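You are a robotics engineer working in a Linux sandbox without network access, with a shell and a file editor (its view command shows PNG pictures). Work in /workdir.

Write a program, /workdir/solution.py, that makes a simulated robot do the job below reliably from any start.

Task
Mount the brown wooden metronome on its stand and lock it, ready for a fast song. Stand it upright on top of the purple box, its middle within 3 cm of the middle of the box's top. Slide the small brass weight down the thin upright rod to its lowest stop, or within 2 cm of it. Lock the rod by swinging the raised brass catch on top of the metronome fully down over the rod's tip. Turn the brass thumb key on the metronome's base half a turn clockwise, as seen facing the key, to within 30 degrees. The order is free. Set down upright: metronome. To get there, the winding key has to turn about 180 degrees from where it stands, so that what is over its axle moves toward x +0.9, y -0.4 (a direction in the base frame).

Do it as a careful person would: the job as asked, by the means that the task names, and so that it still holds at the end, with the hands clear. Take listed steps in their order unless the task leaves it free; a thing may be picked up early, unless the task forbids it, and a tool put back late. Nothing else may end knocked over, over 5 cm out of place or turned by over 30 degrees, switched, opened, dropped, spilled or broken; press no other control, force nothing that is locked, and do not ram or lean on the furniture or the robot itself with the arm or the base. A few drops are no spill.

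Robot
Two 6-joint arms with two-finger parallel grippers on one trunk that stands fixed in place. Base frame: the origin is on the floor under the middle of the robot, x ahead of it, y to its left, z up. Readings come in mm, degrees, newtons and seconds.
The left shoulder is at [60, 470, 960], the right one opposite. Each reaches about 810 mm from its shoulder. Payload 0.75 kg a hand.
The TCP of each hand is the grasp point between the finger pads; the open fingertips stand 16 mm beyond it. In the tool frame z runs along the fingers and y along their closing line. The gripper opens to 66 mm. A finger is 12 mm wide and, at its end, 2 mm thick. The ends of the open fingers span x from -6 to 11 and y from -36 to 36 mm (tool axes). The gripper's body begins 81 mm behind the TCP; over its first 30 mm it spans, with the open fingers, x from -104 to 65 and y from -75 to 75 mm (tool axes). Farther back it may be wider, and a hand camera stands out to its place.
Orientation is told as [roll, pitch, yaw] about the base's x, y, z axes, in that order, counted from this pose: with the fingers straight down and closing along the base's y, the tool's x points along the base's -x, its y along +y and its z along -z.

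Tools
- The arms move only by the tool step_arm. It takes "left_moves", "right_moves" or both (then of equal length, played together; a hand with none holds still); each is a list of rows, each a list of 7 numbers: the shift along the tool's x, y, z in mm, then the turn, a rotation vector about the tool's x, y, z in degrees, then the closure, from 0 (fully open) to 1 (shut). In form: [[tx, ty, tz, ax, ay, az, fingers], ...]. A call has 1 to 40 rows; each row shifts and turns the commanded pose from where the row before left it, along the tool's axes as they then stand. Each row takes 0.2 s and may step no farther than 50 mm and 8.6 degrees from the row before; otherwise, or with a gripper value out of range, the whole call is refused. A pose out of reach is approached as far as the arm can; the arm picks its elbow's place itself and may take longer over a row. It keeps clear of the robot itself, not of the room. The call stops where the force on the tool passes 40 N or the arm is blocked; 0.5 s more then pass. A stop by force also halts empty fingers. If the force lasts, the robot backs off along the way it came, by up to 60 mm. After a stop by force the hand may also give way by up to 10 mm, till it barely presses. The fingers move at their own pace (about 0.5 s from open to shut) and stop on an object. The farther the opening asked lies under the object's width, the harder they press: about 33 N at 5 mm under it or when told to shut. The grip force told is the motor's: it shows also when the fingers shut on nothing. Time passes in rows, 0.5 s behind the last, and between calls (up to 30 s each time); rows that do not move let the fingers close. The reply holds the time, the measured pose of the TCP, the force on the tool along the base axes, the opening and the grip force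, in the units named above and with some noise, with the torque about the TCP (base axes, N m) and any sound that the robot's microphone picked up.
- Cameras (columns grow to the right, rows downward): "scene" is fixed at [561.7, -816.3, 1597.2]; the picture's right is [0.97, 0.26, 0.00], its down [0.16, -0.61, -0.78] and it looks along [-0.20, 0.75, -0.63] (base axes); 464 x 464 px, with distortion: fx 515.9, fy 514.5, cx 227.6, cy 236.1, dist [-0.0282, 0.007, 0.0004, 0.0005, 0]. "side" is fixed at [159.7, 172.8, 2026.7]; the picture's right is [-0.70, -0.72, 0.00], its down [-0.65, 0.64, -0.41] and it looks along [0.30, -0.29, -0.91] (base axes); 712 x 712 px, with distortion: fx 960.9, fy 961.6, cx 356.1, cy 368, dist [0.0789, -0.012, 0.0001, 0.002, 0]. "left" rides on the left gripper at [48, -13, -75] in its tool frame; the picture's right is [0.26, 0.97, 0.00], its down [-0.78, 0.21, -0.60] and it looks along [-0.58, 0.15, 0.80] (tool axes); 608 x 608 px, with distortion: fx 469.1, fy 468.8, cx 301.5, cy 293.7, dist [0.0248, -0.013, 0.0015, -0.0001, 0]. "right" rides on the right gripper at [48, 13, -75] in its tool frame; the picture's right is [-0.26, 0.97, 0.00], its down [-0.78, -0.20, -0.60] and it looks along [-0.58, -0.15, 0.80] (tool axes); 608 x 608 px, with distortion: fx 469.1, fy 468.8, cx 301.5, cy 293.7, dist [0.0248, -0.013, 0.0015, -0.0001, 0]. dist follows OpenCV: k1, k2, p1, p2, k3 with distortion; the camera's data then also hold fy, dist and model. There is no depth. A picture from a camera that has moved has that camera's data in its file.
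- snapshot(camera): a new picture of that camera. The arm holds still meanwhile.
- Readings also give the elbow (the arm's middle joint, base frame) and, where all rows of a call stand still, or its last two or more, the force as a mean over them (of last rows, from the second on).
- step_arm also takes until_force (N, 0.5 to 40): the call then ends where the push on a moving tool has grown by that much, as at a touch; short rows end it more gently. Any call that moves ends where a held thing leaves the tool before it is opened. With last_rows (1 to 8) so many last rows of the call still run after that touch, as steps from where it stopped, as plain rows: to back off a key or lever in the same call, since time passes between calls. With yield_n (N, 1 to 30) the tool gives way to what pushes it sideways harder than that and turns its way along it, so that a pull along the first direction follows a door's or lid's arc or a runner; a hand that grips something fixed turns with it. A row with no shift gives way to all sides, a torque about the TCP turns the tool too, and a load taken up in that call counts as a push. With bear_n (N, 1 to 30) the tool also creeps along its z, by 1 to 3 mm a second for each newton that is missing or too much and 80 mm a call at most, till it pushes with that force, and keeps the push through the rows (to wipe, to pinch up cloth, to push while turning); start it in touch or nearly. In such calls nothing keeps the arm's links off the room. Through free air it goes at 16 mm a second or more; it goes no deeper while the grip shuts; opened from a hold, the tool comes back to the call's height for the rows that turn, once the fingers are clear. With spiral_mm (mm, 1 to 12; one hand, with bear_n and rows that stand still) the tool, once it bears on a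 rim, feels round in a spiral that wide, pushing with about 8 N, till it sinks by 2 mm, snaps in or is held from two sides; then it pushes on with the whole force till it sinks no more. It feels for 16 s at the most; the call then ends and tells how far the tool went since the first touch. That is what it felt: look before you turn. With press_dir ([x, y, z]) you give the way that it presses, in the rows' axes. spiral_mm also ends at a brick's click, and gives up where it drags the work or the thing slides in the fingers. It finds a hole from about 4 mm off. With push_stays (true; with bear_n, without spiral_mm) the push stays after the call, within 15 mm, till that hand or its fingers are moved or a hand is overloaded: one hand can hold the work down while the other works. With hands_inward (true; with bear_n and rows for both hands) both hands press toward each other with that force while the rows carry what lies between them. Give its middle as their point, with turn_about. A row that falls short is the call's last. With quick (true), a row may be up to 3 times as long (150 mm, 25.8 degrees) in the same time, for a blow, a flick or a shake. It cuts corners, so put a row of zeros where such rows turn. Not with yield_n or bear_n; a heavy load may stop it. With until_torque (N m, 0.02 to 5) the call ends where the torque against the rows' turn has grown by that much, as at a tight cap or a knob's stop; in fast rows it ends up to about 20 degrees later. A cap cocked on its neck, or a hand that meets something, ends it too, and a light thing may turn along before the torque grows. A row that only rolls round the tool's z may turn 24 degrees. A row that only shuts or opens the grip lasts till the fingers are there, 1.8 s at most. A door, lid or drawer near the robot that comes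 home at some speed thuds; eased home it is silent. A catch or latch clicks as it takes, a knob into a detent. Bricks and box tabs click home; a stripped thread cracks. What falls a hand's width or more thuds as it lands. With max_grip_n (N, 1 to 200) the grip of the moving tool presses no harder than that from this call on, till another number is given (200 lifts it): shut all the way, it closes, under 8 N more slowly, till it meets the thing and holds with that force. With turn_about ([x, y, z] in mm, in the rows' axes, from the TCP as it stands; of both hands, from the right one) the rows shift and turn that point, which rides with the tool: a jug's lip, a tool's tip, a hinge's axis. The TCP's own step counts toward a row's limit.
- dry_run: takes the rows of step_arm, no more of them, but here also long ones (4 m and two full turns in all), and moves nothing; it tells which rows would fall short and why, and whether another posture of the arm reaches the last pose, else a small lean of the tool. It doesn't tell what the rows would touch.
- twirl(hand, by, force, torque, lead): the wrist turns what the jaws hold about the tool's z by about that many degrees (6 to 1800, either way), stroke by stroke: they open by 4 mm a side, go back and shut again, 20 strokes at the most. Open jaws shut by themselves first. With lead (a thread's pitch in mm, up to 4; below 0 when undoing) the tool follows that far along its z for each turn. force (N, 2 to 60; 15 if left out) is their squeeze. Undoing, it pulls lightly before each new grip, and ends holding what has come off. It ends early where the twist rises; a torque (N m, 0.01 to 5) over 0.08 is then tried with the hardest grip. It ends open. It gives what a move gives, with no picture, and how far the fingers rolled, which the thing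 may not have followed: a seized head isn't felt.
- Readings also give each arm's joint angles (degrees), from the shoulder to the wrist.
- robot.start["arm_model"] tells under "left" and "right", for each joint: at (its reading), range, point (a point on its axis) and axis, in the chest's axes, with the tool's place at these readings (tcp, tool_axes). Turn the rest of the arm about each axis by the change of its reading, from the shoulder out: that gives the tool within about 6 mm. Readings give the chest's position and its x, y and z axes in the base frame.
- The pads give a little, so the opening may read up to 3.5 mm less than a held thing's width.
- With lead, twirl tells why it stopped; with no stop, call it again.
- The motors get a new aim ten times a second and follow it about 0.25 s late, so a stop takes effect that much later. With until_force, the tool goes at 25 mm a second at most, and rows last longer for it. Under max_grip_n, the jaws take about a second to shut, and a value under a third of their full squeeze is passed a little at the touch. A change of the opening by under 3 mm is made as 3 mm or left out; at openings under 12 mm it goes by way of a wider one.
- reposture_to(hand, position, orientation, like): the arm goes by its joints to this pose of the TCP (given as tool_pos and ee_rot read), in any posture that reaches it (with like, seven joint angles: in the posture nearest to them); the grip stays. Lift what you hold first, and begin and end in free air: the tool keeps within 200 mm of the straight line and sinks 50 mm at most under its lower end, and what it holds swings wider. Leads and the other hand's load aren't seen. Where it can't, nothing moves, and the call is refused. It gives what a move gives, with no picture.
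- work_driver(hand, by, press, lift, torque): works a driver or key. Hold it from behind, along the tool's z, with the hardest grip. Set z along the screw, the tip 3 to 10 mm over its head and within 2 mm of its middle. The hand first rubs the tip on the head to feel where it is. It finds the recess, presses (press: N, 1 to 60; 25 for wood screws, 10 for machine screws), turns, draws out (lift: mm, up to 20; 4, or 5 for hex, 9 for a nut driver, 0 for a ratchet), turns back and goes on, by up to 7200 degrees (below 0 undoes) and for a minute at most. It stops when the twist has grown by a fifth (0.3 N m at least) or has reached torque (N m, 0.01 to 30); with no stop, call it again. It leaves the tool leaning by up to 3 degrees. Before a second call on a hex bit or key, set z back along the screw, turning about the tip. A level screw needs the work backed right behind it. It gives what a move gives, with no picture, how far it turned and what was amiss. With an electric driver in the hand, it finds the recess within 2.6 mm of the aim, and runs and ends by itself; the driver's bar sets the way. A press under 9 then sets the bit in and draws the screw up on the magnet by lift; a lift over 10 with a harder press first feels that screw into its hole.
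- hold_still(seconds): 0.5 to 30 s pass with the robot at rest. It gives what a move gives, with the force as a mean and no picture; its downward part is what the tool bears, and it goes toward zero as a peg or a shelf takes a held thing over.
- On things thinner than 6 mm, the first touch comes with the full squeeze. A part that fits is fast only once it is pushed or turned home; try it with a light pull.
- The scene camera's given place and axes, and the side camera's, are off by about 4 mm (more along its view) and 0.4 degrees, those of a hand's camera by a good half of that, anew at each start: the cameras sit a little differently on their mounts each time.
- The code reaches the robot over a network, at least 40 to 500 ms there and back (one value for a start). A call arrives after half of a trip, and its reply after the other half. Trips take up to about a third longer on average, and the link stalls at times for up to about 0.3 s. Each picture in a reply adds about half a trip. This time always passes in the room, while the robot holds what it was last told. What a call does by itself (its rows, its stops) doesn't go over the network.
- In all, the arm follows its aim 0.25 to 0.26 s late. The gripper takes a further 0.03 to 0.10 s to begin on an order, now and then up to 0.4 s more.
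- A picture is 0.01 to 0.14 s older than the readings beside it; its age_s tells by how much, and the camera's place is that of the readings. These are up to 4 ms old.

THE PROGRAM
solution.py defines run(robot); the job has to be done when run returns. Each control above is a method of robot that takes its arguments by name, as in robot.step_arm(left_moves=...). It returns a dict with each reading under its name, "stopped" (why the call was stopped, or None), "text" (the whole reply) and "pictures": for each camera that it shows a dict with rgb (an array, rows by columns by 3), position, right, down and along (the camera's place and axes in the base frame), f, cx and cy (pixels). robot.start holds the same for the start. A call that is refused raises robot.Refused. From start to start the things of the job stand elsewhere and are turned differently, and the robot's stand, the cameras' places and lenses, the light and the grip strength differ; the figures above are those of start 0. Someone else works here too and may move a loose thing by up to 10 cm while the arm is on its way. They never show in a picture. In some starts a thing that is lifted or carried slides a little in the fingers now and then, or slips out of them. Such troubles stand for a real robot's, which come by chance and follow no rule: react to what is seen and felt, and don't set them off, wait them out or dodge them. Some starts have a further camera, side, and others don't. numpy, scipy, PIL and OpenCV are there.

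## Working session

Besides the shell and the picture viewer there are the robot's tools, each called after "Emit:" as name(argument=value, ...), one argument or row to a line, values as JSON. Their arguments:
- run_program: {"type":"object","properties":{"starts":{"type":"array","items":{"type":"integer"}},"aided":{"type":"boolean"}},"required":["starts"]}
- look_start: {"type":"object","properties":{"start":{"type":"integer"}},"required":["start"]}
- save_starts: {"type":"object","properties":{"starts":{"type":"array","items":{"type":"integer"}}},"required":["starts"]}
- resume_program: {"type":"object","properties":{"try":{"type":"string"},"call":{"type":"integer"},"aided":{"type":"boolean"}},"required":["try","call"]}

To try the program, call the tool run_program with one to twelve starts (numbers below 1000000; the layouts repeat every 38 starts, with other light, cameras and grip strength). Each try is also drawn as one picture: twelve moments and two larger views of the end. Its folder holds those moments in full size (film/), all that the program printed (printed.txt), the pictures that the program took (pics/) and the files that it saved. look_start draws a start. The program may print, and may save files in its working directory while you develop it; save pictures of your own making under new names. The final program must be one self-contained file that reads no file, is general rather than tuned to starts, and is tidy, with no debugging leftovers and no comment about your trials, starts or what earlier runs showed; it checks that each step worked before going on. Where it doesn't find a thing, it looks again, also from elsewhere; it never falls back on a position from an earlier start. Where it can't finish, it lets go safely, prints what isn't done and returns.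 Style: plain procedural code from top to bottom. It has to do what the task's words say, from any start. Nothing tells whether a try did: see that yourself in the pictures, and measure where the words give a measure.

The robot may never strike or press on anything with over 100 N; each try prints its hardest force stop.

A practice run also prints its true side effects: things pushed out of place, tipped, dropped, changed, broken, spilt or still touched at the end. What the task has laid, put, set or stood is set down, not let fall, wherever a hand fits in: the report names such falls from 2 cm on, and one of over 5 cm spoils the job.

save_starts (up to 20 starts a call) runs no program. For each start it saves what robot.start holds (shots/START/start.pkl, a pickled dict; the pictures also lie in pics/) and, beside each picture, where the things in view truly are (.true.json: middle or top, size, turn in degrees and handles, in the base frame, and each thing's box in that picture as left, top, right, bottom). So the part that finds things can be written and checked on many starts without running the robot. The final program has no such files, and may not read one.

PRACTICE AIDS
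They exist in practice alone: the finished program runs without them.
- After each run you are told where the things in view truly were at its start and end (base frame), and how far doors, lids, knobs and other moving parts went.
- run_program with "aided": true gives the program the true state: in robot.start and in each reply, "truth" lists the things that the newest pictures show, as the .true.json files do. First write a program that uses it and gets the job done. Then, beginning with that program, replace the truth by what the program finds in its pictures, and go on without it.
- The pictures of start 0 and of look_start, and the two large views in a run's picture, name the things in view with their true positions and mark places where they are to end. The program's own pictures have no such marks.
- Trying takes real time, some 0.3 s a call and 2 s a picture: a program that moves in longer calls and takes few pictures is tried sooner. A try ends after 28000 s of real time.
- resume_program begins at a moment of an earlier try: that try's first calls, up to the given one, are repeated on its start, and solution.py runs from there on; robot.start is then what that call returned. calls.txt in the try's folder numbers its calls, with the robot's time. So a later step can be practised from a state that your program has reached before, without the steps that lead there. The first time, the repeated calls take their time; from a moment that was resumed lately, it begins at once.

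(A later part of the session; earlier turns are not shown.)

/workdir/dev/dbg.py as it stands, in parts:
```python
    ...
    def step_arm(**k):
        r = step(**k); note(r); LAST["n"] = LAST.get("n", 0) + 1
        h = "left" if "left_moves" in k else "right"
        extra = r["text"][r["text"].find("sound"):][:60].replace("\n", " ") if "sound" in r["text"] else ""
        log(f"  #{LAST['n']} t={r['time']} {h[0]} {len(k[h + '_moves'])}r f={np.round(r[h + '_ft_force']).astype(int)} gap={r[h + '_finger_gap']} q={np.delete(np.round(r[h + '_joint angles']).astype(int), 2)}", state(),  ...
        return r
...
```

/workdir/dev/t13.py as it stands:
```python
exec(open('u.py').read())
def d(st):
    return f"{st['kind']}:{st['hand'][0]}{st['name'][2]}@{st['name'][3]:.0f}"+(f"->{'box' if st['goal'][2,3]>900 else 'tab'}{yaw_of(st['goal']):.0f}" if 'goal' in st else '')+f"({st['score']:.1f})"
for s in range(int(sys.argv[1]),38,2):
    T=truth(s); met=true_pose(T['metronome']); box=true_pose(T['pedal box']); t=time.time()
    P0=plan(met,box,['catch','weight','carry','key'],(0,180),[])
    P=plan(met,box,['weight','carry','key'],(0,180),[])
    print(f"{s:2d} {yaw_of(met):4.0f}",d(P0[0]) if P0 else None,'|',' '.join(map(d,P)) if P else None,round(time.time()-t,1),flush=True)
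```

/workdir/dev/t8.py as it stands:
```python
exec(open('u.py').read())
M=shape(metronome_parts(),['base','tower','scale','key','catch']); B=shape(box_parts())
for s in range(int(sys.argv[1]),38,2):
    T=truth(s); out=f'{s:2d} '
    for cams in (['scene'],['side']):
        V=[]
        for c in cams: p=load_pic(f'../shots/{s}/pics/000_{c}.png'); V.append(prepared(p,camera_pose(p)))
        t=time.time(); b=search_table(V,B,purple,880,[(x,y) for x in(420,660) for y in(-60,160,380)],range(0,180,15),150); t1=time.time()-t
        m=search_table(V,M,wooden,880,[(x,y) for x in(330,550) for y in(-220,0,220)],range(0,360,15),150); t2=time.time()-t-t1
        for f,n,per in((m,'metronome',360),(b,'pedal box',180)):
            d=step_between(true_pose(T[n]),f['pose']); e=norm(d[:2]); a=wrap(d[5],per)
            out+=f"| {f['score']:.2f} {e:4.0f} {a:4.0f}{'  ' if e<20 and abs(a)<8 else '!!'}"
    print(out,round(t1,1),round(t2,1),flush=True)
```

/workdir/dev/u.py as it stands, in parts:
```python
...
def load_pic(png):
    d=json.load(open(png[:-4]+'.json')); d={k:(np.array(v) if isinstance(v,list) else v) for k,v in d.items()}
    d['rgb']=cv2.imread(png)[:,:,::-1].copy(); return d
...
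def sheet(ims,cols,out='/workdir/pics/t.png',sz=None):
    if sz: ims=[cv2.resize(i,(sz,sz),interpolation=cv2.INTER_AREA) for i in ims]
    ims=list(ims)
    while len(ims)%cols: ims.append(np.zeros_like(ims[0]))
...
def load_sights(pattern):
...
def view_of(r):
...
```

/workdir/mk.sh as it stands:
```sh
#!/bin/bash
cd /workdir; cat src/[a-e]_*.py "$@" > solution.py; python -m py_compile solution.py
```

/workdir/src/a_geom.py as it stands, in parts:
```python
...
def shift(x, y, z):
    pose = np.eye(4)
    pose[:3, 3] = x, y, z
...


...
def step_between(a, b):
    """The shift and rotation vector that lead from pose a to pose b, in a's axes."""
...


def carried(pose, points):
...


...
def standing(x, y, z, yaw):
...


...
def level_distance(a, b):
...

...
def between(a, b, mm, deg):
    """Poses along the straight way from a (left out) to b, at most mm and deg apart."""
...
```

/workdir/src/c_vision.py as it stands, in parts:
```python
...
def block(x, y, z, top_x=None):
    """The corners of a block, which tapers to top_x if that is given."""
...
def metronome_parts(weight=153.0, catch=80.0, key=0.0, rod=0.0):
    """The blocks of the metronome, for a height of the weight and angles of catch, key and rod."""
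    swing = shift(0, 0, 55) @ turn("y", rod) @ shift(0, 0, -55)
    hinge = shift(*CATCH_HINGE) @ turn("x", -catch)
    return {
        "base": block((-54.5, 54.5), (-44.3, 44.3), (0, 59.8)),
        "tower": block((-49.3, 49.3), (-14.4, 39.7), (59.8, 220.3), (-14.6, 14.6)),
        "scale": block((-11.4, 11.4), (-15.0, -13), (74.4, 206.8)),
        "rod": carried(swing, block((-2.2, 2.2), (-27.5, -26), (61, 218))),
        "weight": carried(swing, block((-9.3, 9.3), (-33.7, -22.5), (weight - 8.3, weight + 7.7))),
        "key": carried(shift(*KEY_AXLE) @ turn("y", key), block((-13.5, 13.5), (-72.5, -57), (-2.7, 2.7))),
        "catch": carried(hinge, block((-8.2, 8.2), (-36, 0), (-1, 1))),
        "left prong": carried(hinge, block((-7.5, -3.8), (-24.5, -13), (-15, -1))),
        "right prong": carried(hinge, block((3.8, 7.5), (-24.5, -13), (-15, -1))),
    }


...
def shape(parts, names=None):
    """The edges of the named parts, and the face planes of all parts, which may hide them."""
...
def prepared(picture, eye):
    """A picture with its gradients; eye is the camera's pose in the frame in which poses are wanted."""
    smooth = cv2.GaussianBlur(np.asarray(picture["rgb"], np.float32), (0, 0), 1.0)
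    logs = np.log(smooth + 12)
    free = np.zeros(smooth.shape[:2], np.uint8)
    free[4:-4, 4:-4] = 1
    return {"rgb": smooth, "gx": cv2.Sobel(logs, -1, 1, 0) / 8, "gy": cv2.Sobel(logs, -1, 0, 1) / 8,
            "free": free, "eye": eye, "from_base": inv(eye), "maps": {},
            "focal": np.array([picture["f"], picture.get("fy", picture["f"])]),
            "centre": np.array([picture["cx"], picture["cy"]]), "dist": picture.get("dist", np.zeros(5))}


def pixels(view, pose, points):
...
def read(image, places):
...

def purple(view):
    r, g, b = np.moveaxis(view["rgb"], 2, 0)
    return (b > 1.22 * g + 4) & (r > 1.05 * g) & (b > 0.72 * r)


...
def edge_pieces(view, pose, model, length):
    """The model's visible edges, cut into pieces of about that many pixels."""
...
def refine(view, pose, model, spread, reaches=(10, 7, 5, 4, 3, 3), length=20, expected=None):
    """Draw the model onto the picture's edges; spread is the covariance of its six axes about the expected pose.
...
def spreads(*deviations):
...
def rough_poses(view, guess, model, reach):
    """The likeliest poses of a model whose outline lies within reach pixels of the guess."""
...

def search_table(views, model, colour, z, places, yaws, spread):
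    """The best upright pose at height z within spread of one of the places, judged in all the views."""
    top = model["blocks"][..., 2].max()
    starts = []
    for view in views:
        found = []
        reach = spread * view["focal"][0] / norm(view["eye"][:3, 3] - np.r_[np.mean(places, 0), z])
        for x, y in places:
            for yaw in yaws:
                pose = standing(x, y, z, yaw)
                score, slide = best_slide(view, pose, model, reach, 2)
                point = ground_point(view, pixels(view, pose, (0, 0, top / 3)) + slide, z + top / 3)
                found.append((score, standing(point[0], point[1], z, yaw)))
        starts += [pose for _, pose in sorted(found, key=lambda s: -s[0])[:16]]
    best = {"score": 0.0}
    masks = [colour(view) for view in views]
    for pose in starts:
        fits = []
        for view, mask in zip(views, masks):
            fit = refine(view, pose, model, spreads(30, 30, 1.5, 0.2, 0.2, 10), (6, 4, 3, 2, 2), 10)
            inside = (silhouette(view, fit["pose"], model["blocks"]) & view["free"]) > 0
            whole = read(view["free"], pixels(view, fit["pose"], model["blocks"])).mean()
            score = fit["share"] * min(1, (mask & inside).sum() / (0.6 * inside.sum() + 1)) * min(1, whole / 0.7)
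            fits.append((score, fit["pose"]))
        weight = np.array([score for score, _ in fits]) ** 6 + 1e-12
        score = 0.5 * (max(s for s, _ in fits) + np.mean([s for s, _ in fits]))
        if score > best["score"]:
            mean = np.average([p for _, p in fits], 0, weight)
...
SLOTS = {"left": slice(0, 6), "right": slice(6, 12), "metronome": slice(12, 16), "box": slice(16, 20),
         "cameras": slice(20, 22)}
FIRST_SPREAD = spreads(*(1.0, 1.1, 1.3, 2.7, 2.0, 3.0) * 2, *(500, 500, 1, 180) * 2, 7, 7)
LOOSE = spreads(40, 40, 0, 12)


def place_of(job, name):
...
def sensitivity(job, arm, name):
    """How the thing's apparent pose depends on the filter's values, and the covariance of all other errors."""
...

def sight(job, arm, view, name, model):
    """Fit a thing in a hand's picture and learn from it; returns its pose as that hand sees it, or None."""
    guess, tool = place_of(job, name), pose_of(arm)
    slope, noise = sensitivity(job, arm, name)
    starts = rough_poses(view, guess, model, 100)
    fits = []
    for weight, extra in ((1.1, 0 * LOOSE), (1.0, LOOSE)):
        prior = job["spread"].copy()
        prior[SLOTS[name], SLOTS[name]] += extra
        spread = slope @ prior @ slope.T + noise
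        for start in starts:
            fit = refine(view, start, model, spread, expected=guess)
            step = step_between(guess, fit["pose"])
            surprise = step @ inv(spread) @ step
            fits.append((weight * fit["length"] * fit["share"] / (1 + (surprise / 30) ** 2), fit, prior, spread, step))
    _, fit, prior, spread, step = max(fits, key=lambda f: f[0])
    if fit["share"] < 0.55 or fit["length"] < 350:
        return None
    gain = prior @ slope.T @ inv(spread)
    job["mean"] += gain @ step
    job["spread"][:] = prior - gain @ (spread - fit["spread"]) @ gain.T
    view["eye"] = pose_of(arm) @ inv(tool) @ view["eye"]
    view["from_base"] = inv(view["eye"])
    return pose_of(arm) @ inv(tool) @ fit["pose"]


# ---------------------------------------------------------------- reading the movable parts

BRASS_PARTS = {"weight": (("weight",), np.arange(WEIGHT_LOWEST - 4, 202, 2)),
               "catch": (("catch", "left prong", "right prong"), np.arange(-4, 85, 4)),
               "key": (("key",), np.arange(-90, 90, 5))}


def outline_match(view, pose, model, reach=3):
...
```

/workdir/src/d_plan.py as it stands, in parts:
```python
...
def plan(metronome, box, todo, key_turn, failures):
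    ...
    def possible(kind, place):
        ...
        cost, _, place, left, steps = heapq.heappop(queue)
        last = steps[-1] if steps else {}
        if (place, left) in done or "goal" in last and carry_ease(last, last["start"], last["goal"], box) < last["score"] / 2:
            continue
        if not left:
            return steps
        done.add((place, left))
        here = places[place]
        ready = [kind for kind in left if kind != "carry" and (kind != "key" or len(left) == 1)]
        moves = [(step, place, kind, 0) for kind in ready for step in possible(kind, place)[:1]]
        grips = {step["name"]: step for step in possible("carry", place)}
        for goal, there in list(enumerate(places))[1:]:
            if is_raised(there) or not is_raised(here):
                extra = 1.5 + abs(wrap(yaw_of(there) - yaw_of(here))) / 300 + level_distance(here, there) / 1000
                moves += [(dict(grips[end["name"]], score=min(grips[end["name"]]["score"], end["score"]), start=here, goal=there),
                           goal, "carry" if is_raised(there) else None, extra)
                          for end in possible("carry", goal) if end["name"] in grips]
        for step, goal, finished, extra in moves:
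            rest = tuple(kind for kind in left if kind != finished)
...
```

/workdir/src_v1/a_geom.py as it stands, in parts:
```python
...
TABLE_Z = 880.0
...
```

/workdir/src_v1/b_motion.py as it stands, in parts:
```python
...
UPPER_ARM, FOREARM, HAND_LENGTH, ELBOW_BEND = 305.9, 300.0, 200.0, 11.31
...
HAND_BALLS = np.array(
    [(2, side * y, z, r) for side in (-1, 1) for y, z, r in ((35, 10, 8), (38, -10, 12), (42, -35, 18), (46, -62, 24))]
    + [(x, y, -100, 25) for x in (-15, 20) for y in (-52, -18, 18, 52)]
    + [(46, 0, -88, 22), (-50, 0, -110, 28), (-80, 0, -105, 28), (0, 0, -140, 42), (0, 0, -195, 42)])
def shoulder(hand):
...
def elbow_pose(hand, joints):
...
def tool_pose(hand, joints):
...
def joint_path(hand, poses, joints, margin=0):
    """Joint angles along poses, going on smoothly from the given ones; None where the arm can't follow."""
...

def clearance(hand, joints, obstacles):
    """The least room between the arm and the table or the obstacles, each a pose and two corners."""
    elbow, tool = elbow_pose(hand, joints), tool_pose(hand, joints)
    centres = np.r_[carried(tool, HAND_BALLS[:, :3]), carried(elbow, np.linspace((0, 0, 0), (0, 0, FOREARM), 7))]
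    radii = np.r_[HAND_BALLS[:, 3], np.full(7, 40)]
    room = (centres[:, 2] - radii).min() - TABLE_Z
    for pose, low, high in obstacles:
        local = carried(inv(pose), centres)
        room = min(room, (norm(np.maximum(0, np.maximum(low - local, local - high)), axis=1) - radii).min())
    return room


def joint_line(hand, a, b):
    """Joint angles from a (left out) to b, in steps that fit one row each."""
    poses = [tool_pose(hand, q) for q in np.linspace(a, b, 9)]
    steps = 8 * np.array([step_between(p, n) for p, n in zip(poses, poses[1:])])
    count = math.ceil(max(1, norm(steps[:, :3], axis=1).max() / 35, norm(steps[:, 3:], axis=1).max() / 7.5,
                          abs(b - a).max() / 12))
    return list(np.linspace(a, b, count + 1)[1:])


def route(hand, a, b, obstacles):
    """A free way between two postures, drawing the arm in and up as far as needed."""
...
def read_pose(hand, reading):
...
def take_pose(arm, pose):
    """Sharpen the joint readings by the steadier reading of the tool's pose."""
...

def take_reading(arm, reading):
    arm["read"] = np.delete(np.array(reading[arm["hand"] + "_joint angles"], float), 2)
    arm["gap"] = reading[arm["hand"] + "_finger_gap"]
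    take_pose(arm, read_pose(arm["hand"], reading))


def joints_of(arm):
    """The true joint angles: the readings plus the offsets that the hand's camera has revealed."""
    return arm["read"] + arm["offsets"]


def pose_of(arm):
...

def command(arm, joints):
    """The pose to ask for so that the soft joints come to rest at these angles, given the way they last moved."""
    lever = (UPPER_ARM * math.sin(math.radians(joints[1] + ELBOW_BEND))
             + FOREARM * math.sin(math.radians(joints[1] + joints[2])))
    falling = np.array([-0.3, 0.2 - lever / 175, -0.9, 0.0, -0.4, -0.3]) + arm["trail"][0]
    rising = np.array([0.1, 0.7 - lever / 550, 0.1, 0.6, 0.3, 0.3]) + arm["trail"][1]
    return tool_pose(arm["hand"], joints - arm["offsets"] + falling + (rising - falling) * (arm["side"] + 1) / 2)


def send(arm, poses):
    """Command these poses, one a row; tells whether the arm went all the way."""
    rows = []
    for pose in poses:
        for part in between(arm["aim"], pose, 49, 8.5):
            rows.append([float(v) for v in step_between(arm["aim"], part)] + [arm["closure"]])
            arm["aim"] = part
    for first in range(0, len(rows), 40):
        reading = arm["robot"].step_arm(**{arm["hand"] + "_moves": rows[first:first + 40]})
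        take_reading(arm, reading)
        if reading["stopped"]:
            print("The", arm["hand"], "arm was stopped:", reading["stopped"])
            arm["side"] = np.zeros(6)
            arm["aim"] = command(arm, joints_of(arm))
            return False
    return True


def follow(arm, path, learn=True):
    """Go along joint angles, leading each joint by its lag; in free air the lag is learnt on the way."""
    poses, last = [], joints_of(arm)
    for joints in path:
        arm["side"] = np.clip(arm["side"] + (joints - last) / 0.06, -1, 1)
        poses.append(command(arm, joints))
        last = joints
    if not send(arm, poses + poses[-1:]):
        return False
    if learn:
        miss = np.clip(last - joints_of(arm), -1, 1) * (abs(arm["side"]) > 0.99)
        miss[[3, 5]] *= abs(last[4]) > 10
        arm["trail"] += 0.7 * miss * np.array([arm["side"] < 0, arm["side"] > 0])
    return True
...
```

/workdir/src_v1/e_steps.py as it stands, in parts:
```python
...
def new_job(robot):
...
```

```bash
cd /workdir/dev; cat > t16.py <<'E'
exec(open('u.py').read())
want=[w.split(':') for w in sys.argv[2:]]; ims=[]
for r in load_sights(sys.argv[1]):
    if [r['run'].split('start')[1],str(r['n'])] not in want: continue
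    v=view_of(r); M=shape(metronome_parts(**r['true']),['tower','catch','left prong','right prong','rod'])
    c=pixels(v,r['pose'],(0,-22,226)); f=(v['from_base']@r['pose']@np.r_[0,-22,226,1])[2]; k=400/(70*469/f)
    A=np.array([[k,0,200-k*c[0]],[0,k,200-k*c[1]]]); im=cv2.warpAffine((255*(load_pic(r['file'])['rgb'][:,:,::-1]/255.)**.55).astype(np.uint8),A,(400,400),flags=cv2.INTER_CUBIC)
    for a,b in ((pixels(v,r['pose'],edge_pieces(v,r['pose'],M,3))@A[:,:2].T+A[:,2])*16).round().astype(int): cv2.line(im,tuple(map(int,a)),tuple(map(int,b)),(0,255,0),1,cv2.LINE_AA,4)
    cv2.putText(im,f"{r['run'][4:]}:{r['n']} c={r['true']['catch']}",(3,15),0,.5,(255,255,255),1); ims.append(im)
sheet(ims,4)
E
python t16.py '006*' 15:30 15:45 26:27 26:32 4:26 4:32 7:45 26:15
```

```text
(no output)
```

View /workdir/pics/t.png

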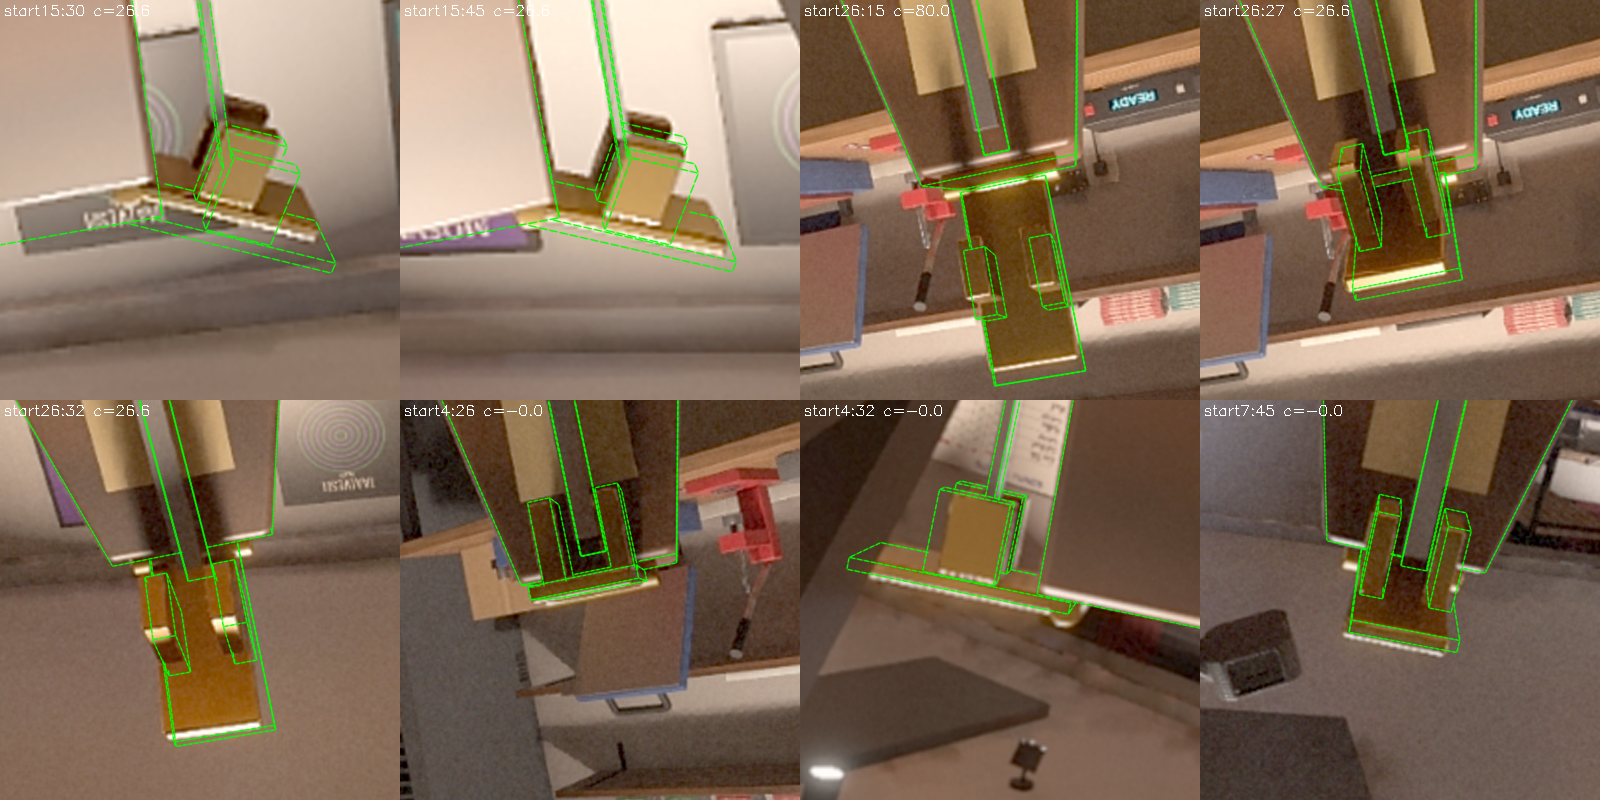

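```bash
cd /workdir; cat > dev/e5.py <<'E'
def run(robot):
    job = new_job(robot); arm = job["arms"]["right"]
    print(robot.dry_run(right_moves=[[0,0,0,0,0,0,0]])["text"])
    print(robot.dry_run(right_moves=[[-900,0,0,0,0,0,0]])["text"])
    r = robot.reposture_to(hand="right", position=[300,-470,1160], orientation=[0,0,0]); print(r["text"][:420])
    r = robot.step_arm(right_moves=[[0,0,-20,0,0,0,0]]+[[0,0,20,0,0,0,0]]); print(r["right_tool_pos"], r["right_ee_rot"])
    r = robot.step_arm(right_moves=[[-10,0,0,0,0,0,0]]*8, until_force=0.5); print(r["stopped"], r["right_tool_pos"], r["right_ee_rot"]); print(r["text"][:300])
    for _ in range(2):
        r = robot.step_arm(right_moves=[[0,0,0,0,0,0,0]]*3); print(r["right_tool_pos"], r["right_ee_rot"])
    print(robot.dry_run(right_moves=[[-900,0,0,0,0,0,0]])["text"])
E
./mk.sh dev/e5.py
```

```text
(no output)
```

Emit:
run_program(
  starts=[0],
)

```text
start 0: the program ran to its end; ended at 8 s after 8 calls; force stops 0; side effects: none; picture: runs/007_start0/film.png
truly, at the start (base frame, mm): metronome middle [545.0, -210.0, 993.0], turned -22.0 degrees; pedal box middle [467.0, 118.0, 912.0], turned 158.0 degrees; metronome weight middle [534.0, -236.0, 1033.0], slid to 45.0 (shut 0.0, open 90.0); metronome catch middle [539.0, -225.0, 1119.0], turned to 80.0 degrees (shut 0.0, open 80.0); winding key middle [545.0, -277.0, 910.0], turned to -0.0 degrees (shut 0.0, open 360.0); metronome pendulum middle [535.0, -235.0, 1018.0], turned to 0.0 degrees (shut -28.0, open 28.0)
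truly, at the end (base frame, mm): metronome middle [545.0, -210.0, 993.0], turned -22.0 degrees; pedal box middle [467.0, 118.0, 912.0], turned 158.0 degrees; metronome weight middle [534.0, -236.0, 1033.0], slid to 45.0 (shut 0.0, open 90.0); metronome catch middle [539.0, -225.0, 1119.0], turned to 80.0 degrees (shut 0.0, open 80.0); winding key middle [545.0, -277.0, 910.0], turned to -0.0 degrees (shut 0.0, open 360.0); metronome pendulum middle [535.0, -235.0, 1018.0], turned to 0.0 degrees (shut -28.0, open 28.0)
truly, parts that move: metronome weight slides from 0 (shut) to 90 (open) mm: 45 at the start, 45 to 45 on the way, 45 at the end; metronome catch turns from 0 (shut) to 80 (open) degrees: 80 at the start, 80 to 80 on the way, 80 at the end; winding key turns from 0 (shut) to 360 (open) degrees: -0 at the start, -0 to -0 on the way, -0 at the end; metronome pendulum turns from -28 (shut) to 28 (open) degrees: 0 at the start, 0 to 0 on the way, 0 at the end
every row is in reach
right hand would fall short: row 1 (row 1: joint 5 at its end (1 is at the shoulder); short by 690.0 mm and 0.0 degrees; no clear posture reaches the last pose from here)
time: 2.0
left_tool_pos: [300.5, 469.8, 1158.1]
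left_ee_rot: [0.0, 0.3, -0.1]
left_ft_force: [-0.2, 1.5, -1.0]
left_torque: [-0.1, -0.29, -0.03]
left_finger_gap: 66.1
left_grip_force: 0.0
left_joint angles: [0.0, -19.3, 0.0, 90.8, 0.0, 108.8, -0.2]
left_elbow: [17.0, 470.0, 1262.8]
right_tool_pos: [300.6, -469.3, 1158.1]
right_ee_rot: [0.2, 0.4, -0.1]
right_ft_force: [2.4, -0.2, 4.9]
right_torque: [-0.06, 0.07, -0.03
[302.5, -470.3, 1159.6] [0.0, 0.6, 0.0]
stopped in row 1 (right hand): the force on the tool changed by as much as was asked; the commanded pose now lies on the row's line, as far along as the tool got [303.9, -470.3, 1157.5] [0.0, 0.8, 0.0]
time: 4.6
left_tool_pos: [300.5, 469.8, 1158.1]
left_ee_rot: [0.1, 0.3, -0.2]
left_ft_force: [-1.1, 0.9, -1.3]
left_torque: [-0.06, -0.22, 0.0]
left_finger_gap: 66.1
left_grip_force: 0.0
left_joint angles: [0.1, -19.3, 0.0, 90.8, -0.1, 108.8, -0.2]
left_elbow: [17.0, 470.0, 1262.8]
right_tool_pos: [
[303.8, -470.3, 1157.4] [0.0, 0.8, 0.0]
[303.7, -470.3, 1157.2] [0.0, 0.8, 0.0]
right hand would fall short: row 1 (row 1: joint 5 at its end (1 is at the shoulder); short by 690.0 mm and 0.0 degrees; no clear posture reaches the last pose from here)
```

```bash
cd /workdir; python - <<'E'
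p='src/b_motion.py'; s=open(p).read()
a=s.index("def clearance"); b=s.index("def joint_line")
s=s[:a]+'''def arm_balls(hand, joints):
    """Centres and radii of balls that fill the hand and the forearm."""
    forearm = carried(elbow_pose(hand, joints), np.linspace((0, 0, 0), (0, 0, FOREARM), 7))
    return np.r_[carried(tool_pose(hand, joints), HAND_BALLS[:, :3]), forearm], np.r_[HAND_BALLS[:, 3], np.full(7, 40)]


def clearance(hand, joints, obstacles):
    """The least room between the arm and the table or the obstacles, each a pose and two corners."""
    centres, radii = arm_balls(hand, joints)
    room = (centres[:, 2] - radii).min() - TABLE_Z
    for pose, low, high in obstacles:
        local = carried(inv(pose), centres)
        room = min(room, (norm(np.maximum(0, np.maximum(low - local, local - high)), axis=1) - radii).min())
    return room


'''+s[b:]
a=s.index("def take_reading"); b=s.index("def joints_of")
s=s[:a]+'''def take_reading(arm, reading):
    arm["reading"] = reading
    arm["read"] = np.delete(np.array(reading[arm["hand"] + "_joint angles"], float), 2)
    arm["gap"] = reading[arm["hand"] + "_finger_gap"]
    take_pose(arm, read_pose(arm["hand"], reading))


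'''+s[b:]
a=s.index("def command")
s=s[:a]+'''def command(arm, joints):
    """The pose to ask for so that the soft joints come to rest at these angles, given the way they last moved."""
    lever = (UPPER_ARM * math.sin(math.radians(joints[1] + ELBOW_BEND))
             + FOREARM * math.sin(math.radians(joints[1] + joints[2])))
    falling = np.array([-0.3, 0.2 - lever / 175, -0.9, 0.0, -0.4, -0.3]) + arm["trail"][0]
    rising = np.array([0.1, 0.7 - lever / 550, 0.1, 0.6, 0.3, 0.3]) + arm["trail"][1]
    lead = falling + (rising - falling) * (arm["side"] + 1) / 2
    return shift(0, 0, arm["sag"]) @ tool_pose(arm["hand"], joints - arm["offsets"] + lead)


def send(arm, poses):
    """Command these poses, one a row; tells whether the arm went all the way."""
    rows = []
    for pose in poses:
        for part in between(arm["aim"], pose, 49, 8.5):
            rows.append([float(v) for v in step_between(arm["aim"], part)] + [arm["closure"]])
            arm["aim"] = part
    for first in range(0, len(rows), 40):
        reading = arm["robot"].step_arm(**{arm["hand"] + "_moves": rows[first:first + 40]})
        take_reading(arm, reading)
        if reading["stopped"]:
            print("The", arm["hand"], "arm was", reading["stopped"])
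            arm.update(aim=read_pose(arm["hand"], reading), side=np.zeros(6), aim_known=False)
            return False
    return True


def pin_aim(arm):
    """In free air, command the present pose outright, so that the rows that follow start from a known pose."""
    hand, reading = arm["hand"], arm["reading"]
    try:
        take_reading(arm, arm["robot"].reposture_to(hand=hand, position=reading[hand + "_tool_pos"],
                                                    orientation=reading[hand + "_ee_rot"], like=reading[hand + "_joint angles"]))
    except arm["robot"].Refused:
        return
    arm.update(aim=read_pose(hand, reading), aim_known=True)


def follow(arm, path, free=True, tries=3):
    """Go along joint angles, leading each joint by its lag, which is learnt on the way where the tool is free.

    Friction alone can trip the force limit, so after a stop the rest is tried again at half the speed.
    """
    gap = arm["gap"]
    for _ in range(tries):
        poses, last = [], joints_of(arm)
        for joints in path:
            arm["side"] = np.clip(arm["side"] + (joints - last) / 0.06, -1, 1)
            poses.append(command(arm, joints))
            last = joints
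        if send(arm, poses + poses[-1:]):
            miss = np.clip(last - joints_of(arm), -1, 1) * (abs(arm["side"]) > 0.99) * free
            miss[[3, 5]] *= abs(last[4]) > 10
            arm["trail"] += 0.7 * miss * np.array([arm["side"] < 0, arm["side"] > 0])
            return True
        if abs(arm["gap"] - gap) > 15:
            break
        rest = [joints_of(arm)] + path[norm(path - joints_of(arm), axis=1).argmin():]
        path = [q for a, b in zip(rest, rest[1:]) for q in ((a + b) / 2, b)]
    return False


def glide(arm, stops, mm=12, deg=4, free=True, tries=3):
    """Go in straight lines through the poses in stops."""
    poses = [pose_of(arm)]
    for stop in stops:
        poses += between(poses[-1], stop, mm, deg)
    path = joint_path(arm["hand"], poses[1:], joints_of(arm), -2)
    return path is not None and follow(arm, path, free, tries)


def press(arm, stops, mm):
    """Go through poses at which the hand is meant to touch something."""
    return glide(arm, stops, mm, free=False, tries=1)


def settle(arm, pose, within=1.5, mm=12):
    """Go straight to a pose in free air, and correct until the readings agree."""
    for _ in range(4):
        if not glide(arm, [pose], mm):
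            return False
        if level_distance(pose_of(arm), pose) < within > abs(pose_of(arm) - pose)[2, 3]:
            return True
    return norm((pose_of(arm) - pose)[:3, 3]) < within + 3


def travel(arm, joints, obstacles):
    if not arm["aim_known"]:
        pin_aim(arm)
    path = route(arm["hand"], joints_of(arm), joints, obstacles)
    return path is not None and (not path or follow(arm, path))


def set_gap(arm, gap):
    arm["closure"] = 1 - gap / 66
    return send(arm, [arm["aim"]] * 2) or send(arm, [arm["aim"]] * 2)
'''
open(p,'w').write(s)

p='src/c_vision.py'; s=open(p).read()
s=s.replace("(61, 218)","(61, 215)").replace("block((-8.2, 8.2), (-36, 0), (-1, 1))","block((-8.2, 8.2), (-35, 0), (-0.5, 2.3))")
s=s.replace("(-24.5, -13), (-15, -1)","(-24, -13), (-14.5, -0.5)")
s=s.replace('''def purple(view):
    r, g, b = np.moveaxis(view["rgb"], 2, 0)
    return (b > 1.22 * g + 4) & (r > 1.05 * g) & (b > 0.72 * r)''','''def ignore_arm(view, arm):
    centres, radii = arm_balls(arm["hand"], joints_of(arm))
    centres = np.r_[centres, np.linspace(shoulder(arm["hand"]), centres[-7], 7)]
    sizes = (np.r_[radii, np.full(7, 45)] + 10) * view["focal"][0] / np.maximum(carried(view["from_base"], centres)[:, 2], 100)
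    for (x, y), size in zip(pixels(view, np.eye(4), centres), sizes):
        cv2.circle(view["free"], (int(x), int(y)), int(size), 0, -1)


def purple(view):
    r, g, b = np.moveaxis(view["rgb"], 2, 0)
    return (b > 1.12 * g + 2) & (r > 1.05 * g) & (b > 0.55 * r)''')
s=s.replace('''def search_table(views, model, colour, z, places, yaws, spread):
    """The best upright pose at height z within spread of one of the places, judged in all the views."""''','''def search_table(views, model, colour, z, places, yaws, spread, slop=0.2):
    """The best upright pose at height z within spread of one of the places, judged in all the views.

    The cameras may be turned by about slop degrees from how they are told.
    """''')
s=s.replace("spreads(30, 30, 1.5, 0.2, 0.2, 10)","spreads(30, 30, 7.5 * slop, slop, slop, 10)")
s=s.replace('''    best = {"score": 0.0}
''','''    best = {"score": -1.0}
''')
# polish stage in sight
a=s.index("def sight"); b=s.index("# ---------------------------------------------------------------- reading the movable")
s=s[:a]+'''def sight(job, arm, view, name, model):
    """Fit a thing in a hand's picture and learn from it; returns its pose as that hand sees it, or None.

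    The thing is taken either to be where it is believed to be, or to have been moved.
    """
    guess, tool = place_of(job, name), pose_of(arm)
    slope, noise = sensitivity(job, arm, name)

    def attempt(start, moved):
        prior = job["spread"].copy()
        prior[SLOTS[name], SLOTS[name]] += moved * LOOSE
        spread = slope @ prior @ slope.T + noise
        fit = refine(view, start, model, spread, expected=guess)
        step = step_between(guess, fit["pose"])
        merit = (1.2 - 0.2 * moved) * fit["length"] * fit["share"] / (1 + (step @ inv(spread) @ step / 50) ** 2)
        return dict(fit, merit=merit, moved=moved, prior=prior, before=spread, step=step)

    fits = [attempt(start, moved) for start in rough_poses(view, guess, model, 100) for moved in (0, 1)]
    fit = max(fits, key=lambda f: f["merit"])
    fits += [attempt(fit["pose"] @ standing(*sign * nudge), fit["moved"]) for nudge in RESTARTS for sign in (-1, 1)]
    fit = max(fits, key=lambda f: f["merit"])
    view["fit"] = fit
    if fit["share"] < 0.6 or fit["length"] < 400:
        return None
    gain = fit["prior"] @ slope.T @ inv(fit["before"])
    job["mean"] += gain @ fit["step"]
    job["spread"][:] = fit["prior"] - gain @ (fit["before"] - fit["spread"]) @ gain.T
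    view["eye"] = pose_of(arm) @ inv(tool) @ view["eye"]
    view["from_base"] = inv(view["eye"])
    return pose_of(arm) @ inv(tool) @ fit["pose"]


'''+s[b:]
s=s.replace("LOOSE = spreads(40, 40, 0, 12)\n","LOOSE = spreads(40, 40, 0, 12)\nRESTARTS = np.array([(0, 0, 4, 0), (0, 0, 9, 0), (0, 0, 0, 3), (0, 0, 0, 7), (6, 0, 0, 0), (0, 6, 0, 0)])\n")
open(p,'w').write(s)

p='src/d_plan.py'; s=open(p).read()
s=s.replace('''        ready = [kind for kind in left if kind != "carry" and (kind != "key" or len(left) == 1)]
        moves = [(step, place, kind, 0) for kind in ready for step in possible(kind, place)[:1]]
''','''        moves = [(step, place, left[0], 0) for step in possible(left[0], place)[:1] if left[0] != "carry"]
''')
open(p,'w').write(s)
E
sed -i "s/\['weight','carry','key'\]/['carry','weight','key']/; s/\['catch','weight','carry','key'\]/['catch','carry','weight','key']/" dev/t13.py
cd dev; python t13.py 0 > o0.txt & python t13.py 1 > o1.txt; wait; cat o0.txt o1.txt | sort -n | sed -e 's/carry://g; s/weight:/W/g; s/key:/K/g; s/catch:/C/; s/@0//g; s/(1.0)//g; s/(0.9)//g; s/(0.8)//g' | awk -F'|' '{print substr($1,1,3) $2}' | sed 's/ [0-9.]*$//' | paste - - | column -t -s$'\t'
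```

```text
bash: column: command not found
```

```bash
cd /workdir/dev; cat o0.txt o1.txt | sort -n | sed -e 's/carry://g; s/weight:/W/g; s/key:/K/g; s/catch:/C/; s/@0//g; s/(1.0)//g; s/(0.9)//g; s/(0.8)//g' | awk -F'|' '{print substr($1,1,3) $2}' | sed 's/ [0-9.]*$//' | paste - - ; python t8.py 0 > o0.txt & python t8.py 1 > o1.txt; wait; cat o0.txt o1.txt | sort -n | awk -F'|' '{print $1 $2 $3 $4 $5}' | tr -s ' ' | paste - -
```

```text
 0  r0->box-22 Wr20 Kr0	 1  l0@90->box-157(0.6) Wl30 Kl0
 2  l0->box-114(0.5) Wl10(0.7) Kl0	 3  r30@-180->box180(0.5) Wl30 Kl0
 4  l0@-90->box-30(0.6) Wr10 Kr0	 5  r10->box-63(0.7) Wr20 Kr0
 6  r40@-90->tab6(0.7) r0->box-24(0.7) Wr10 Kr0	 7  r50@-180->tab-166 l30->box-136 Wl30 Kl0
 8  l30@-180->tab-10 l30@-90->box-25(0.7) Wr10 Kr0	 9  l0->box-153 Wl30 Kl0
10  l20@90->box-171(0.7) Wl20 Kl0(0.6)	11  r40@90->tab-130(0.7) l0->box-130 Wl37 Kl0
12  r30@90->tab-123(0.7) l0->box-123 Wl37 Kl0	13  r0->tab-80 l30->box-80 Wl30 Kl0
14  r0@-90->tab102(0.5) l20@90->box-153(0.4) Wl30 Kl0	15  r10->box-49 Wr20 Kr0
16  r0->tab-81 l20->box-81 Wl30 Kl0	17  r20->box-16 Wr30 Kr0
18  r40@-180->tab-170 l20->box-155 Wl20 Kl0	19  l30@-180->tab72 r30@-180->tab177 l0->box-138(0.6) Wl10 Kl0
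20  l10@90->box-159(0.6) Wl20 Kl0	21  l20->box-108 Wl30 Kl0
22  r40@-180->tab167 l20->box-148 Wl30 Kl0	23  l0@90->box-174(0.6) Wl10 Kl0
24  l30@90->box-146(0.7) Wl30 Kl0	25  l0@-90->box-57(0.6) Wr10(0.4) Kr0
26  r0->box-9 Wr10 Kr0	27  l0@-90->box-54(0.6) Wl20 Kr0(0.7)
28  l10->box-107(0.5) Wl10 Kl0	29  r10@-180->tab-178 l20->box-148 Wl30 Kl0
30  l10@-90->box-82(0.7) Wl30 Kl0	31  l30@-180->tab85 l30@90->box-125(0.6) Wl30 Kl0(0.4)
32  r40@-180->tab180 r0@90->box-150(0.6) Wl20 Kl0	33  r30@-180->tab171 l30->box-144 Wl30 Kl0
34  l20->box-116 Wl30 Kl0	35  r30@-90->tab6(0.7) r0->box-39(0.5) Wr20(0.6) Kr0
36  l40@-180->tab22 r40->tab-98 l10->box-98 Wl20 Kl0	37  r30@90->box-151(0.5) Wl10 Kl0
 0 0.87 9 1 0.87 14 1 0.80 6 -0 0.91 5 0 0.3 0.7	 1 0.82 7 -2 0.92 4 -0 0.76 4 0 0.96 4 -0 0.3 0.7
 2 0.86 11 1 0.91 11 0 0.84 13 0 0.85 13 0 0.3 0.7	 3 0.82 15 2 0.89 17 0 0.80 5 1 0.70 5 -1 0.3 0.6
 4 0.86 2 -1 0.92 1 -0 0.79 1 0 0.92 2 -1 0.3 0.6	 5 0.82 5 0 0.78 3 0 0.83 8 -0 0.95 9 0 0.3 0.6
 6 0.84 13 1 0.88 13 -0 0.84 5 0 0.79 4 0 0.3 0.6	 7 0.84 11 1 0.74 21 2!! 0.80 6 1 0.97 5 0 0.2 0.4
 8 0.83 4 0 0.83 8 1 0.88 8 -0 0.87 8 0 0.2 0.5	 9 0.83 4 -1 0.89 4 1 0.78 8 -1 0.94 8 -0 0.3 0.6
10 0.84 5 -0 0.87 8 -1 0.85 6 1 0.94 6 -0 0.3 0.5	11 0.79 3 1 0.94 5 -1 0.81 6 0 0.72 25 -0!! 0.3 0.7
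12 0.91 4 1 0.93 4 0 0.84 3 -0 0.93 2 -0 0.3 0.5	13 0.85 4 1 0.94 4 0 0.84 3 -0 0.89 5 0 0.3 0.5
14 0.79 5 4 0.89 6 2 0.78 4 -0 0.94 1 -0 0.2 0.3	15 0.80 2 -0 0.91 2 -0 0.88 5 -0 0.92 5 -1 0.2 0.4
16 0.87 10 0 0.84 18 1 0.88 5 -0 0.90 6 1 0.2 0.7	17 0.87 5 1 0.94 6 -1 0.88 2 -0 0.87 3 -0 0.3 0.6
18 0.81 8 2 0.89 9 0 0.83 1 -1 0.97 2 0 0.2 0.5	19 0.84 6 -0 0.92 5 0 0.81 1 0 0.57 1 -0 0.3 0.6
20 0.82 7 1 0.93 5 -0 0.79 4 -1 0.88 6 -1 0.3 0.4	21 0.81 3 -0 0.91 2 -0 0.83 4 0 0.93 3 -0 0.3 0.7
22 0.85 1 -0 0.91 5 -1 0.85 1 -0 0.94 0 -0 0.3 0.7	23 0.81 12 -2 0.91 9 0 0.84 6 0 0.94 5 0 0.3 0.6
24 0.81 10 -0 0.91 6 -1 0.82 6 -1 0.91 4 -1 0.3 0.4	25 0.81 12 0 0.91 15 -0 0.89 2 1 0.94 2 -0 0.2 0.5
26 0.83 2 1 0.71 5 0 0.86 1 0 0.92 3 0 0.3 0.6	27 0.83 6 4 0.91 5 -0 0.83 3 0 0.93 3 -0 0.3 0.7
28 0.85 8 -1 0.84 12 -2 0.87 4 0 0.91 6 0 0.3 0.6	29 0.85 16 -1 0.83 8 -0 0.86 5 0 0.97 4 -1 0.3 0.5
30 0.88 6 -0 0.90 7 0 0.84 6 -1 0.94 5 1 0.2 0.4	31 0.82 9 -2 0.95 7 -0 0.85 5 -0 0.93 6 -1 0.2 0.5
32 0.78 4 -1 0.90 1 -1 0.76 1 0 0.83 1 -0 0.3 0.8	33 0.67 1 -1 0.83 13 0 0.83 1 0 0.87 1 -0 0.3 0.5
34 0.76 12 -0 0.93 12 0 0.83 1 -1 0.94 2 0 0.2 0.5	35 0.75 4 -2 0.88 1 -1 0.87 6 -1 0.95 6 -1 0.3 0.5
36 0.84 6 -0 0.90 6 0 0.87 5 -0 0.94 6 0 0.3 0.7	37 0.83 5 -2 0.76 6 0 0.82 4 0 0.85 4 -0 0.3 0.7
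```

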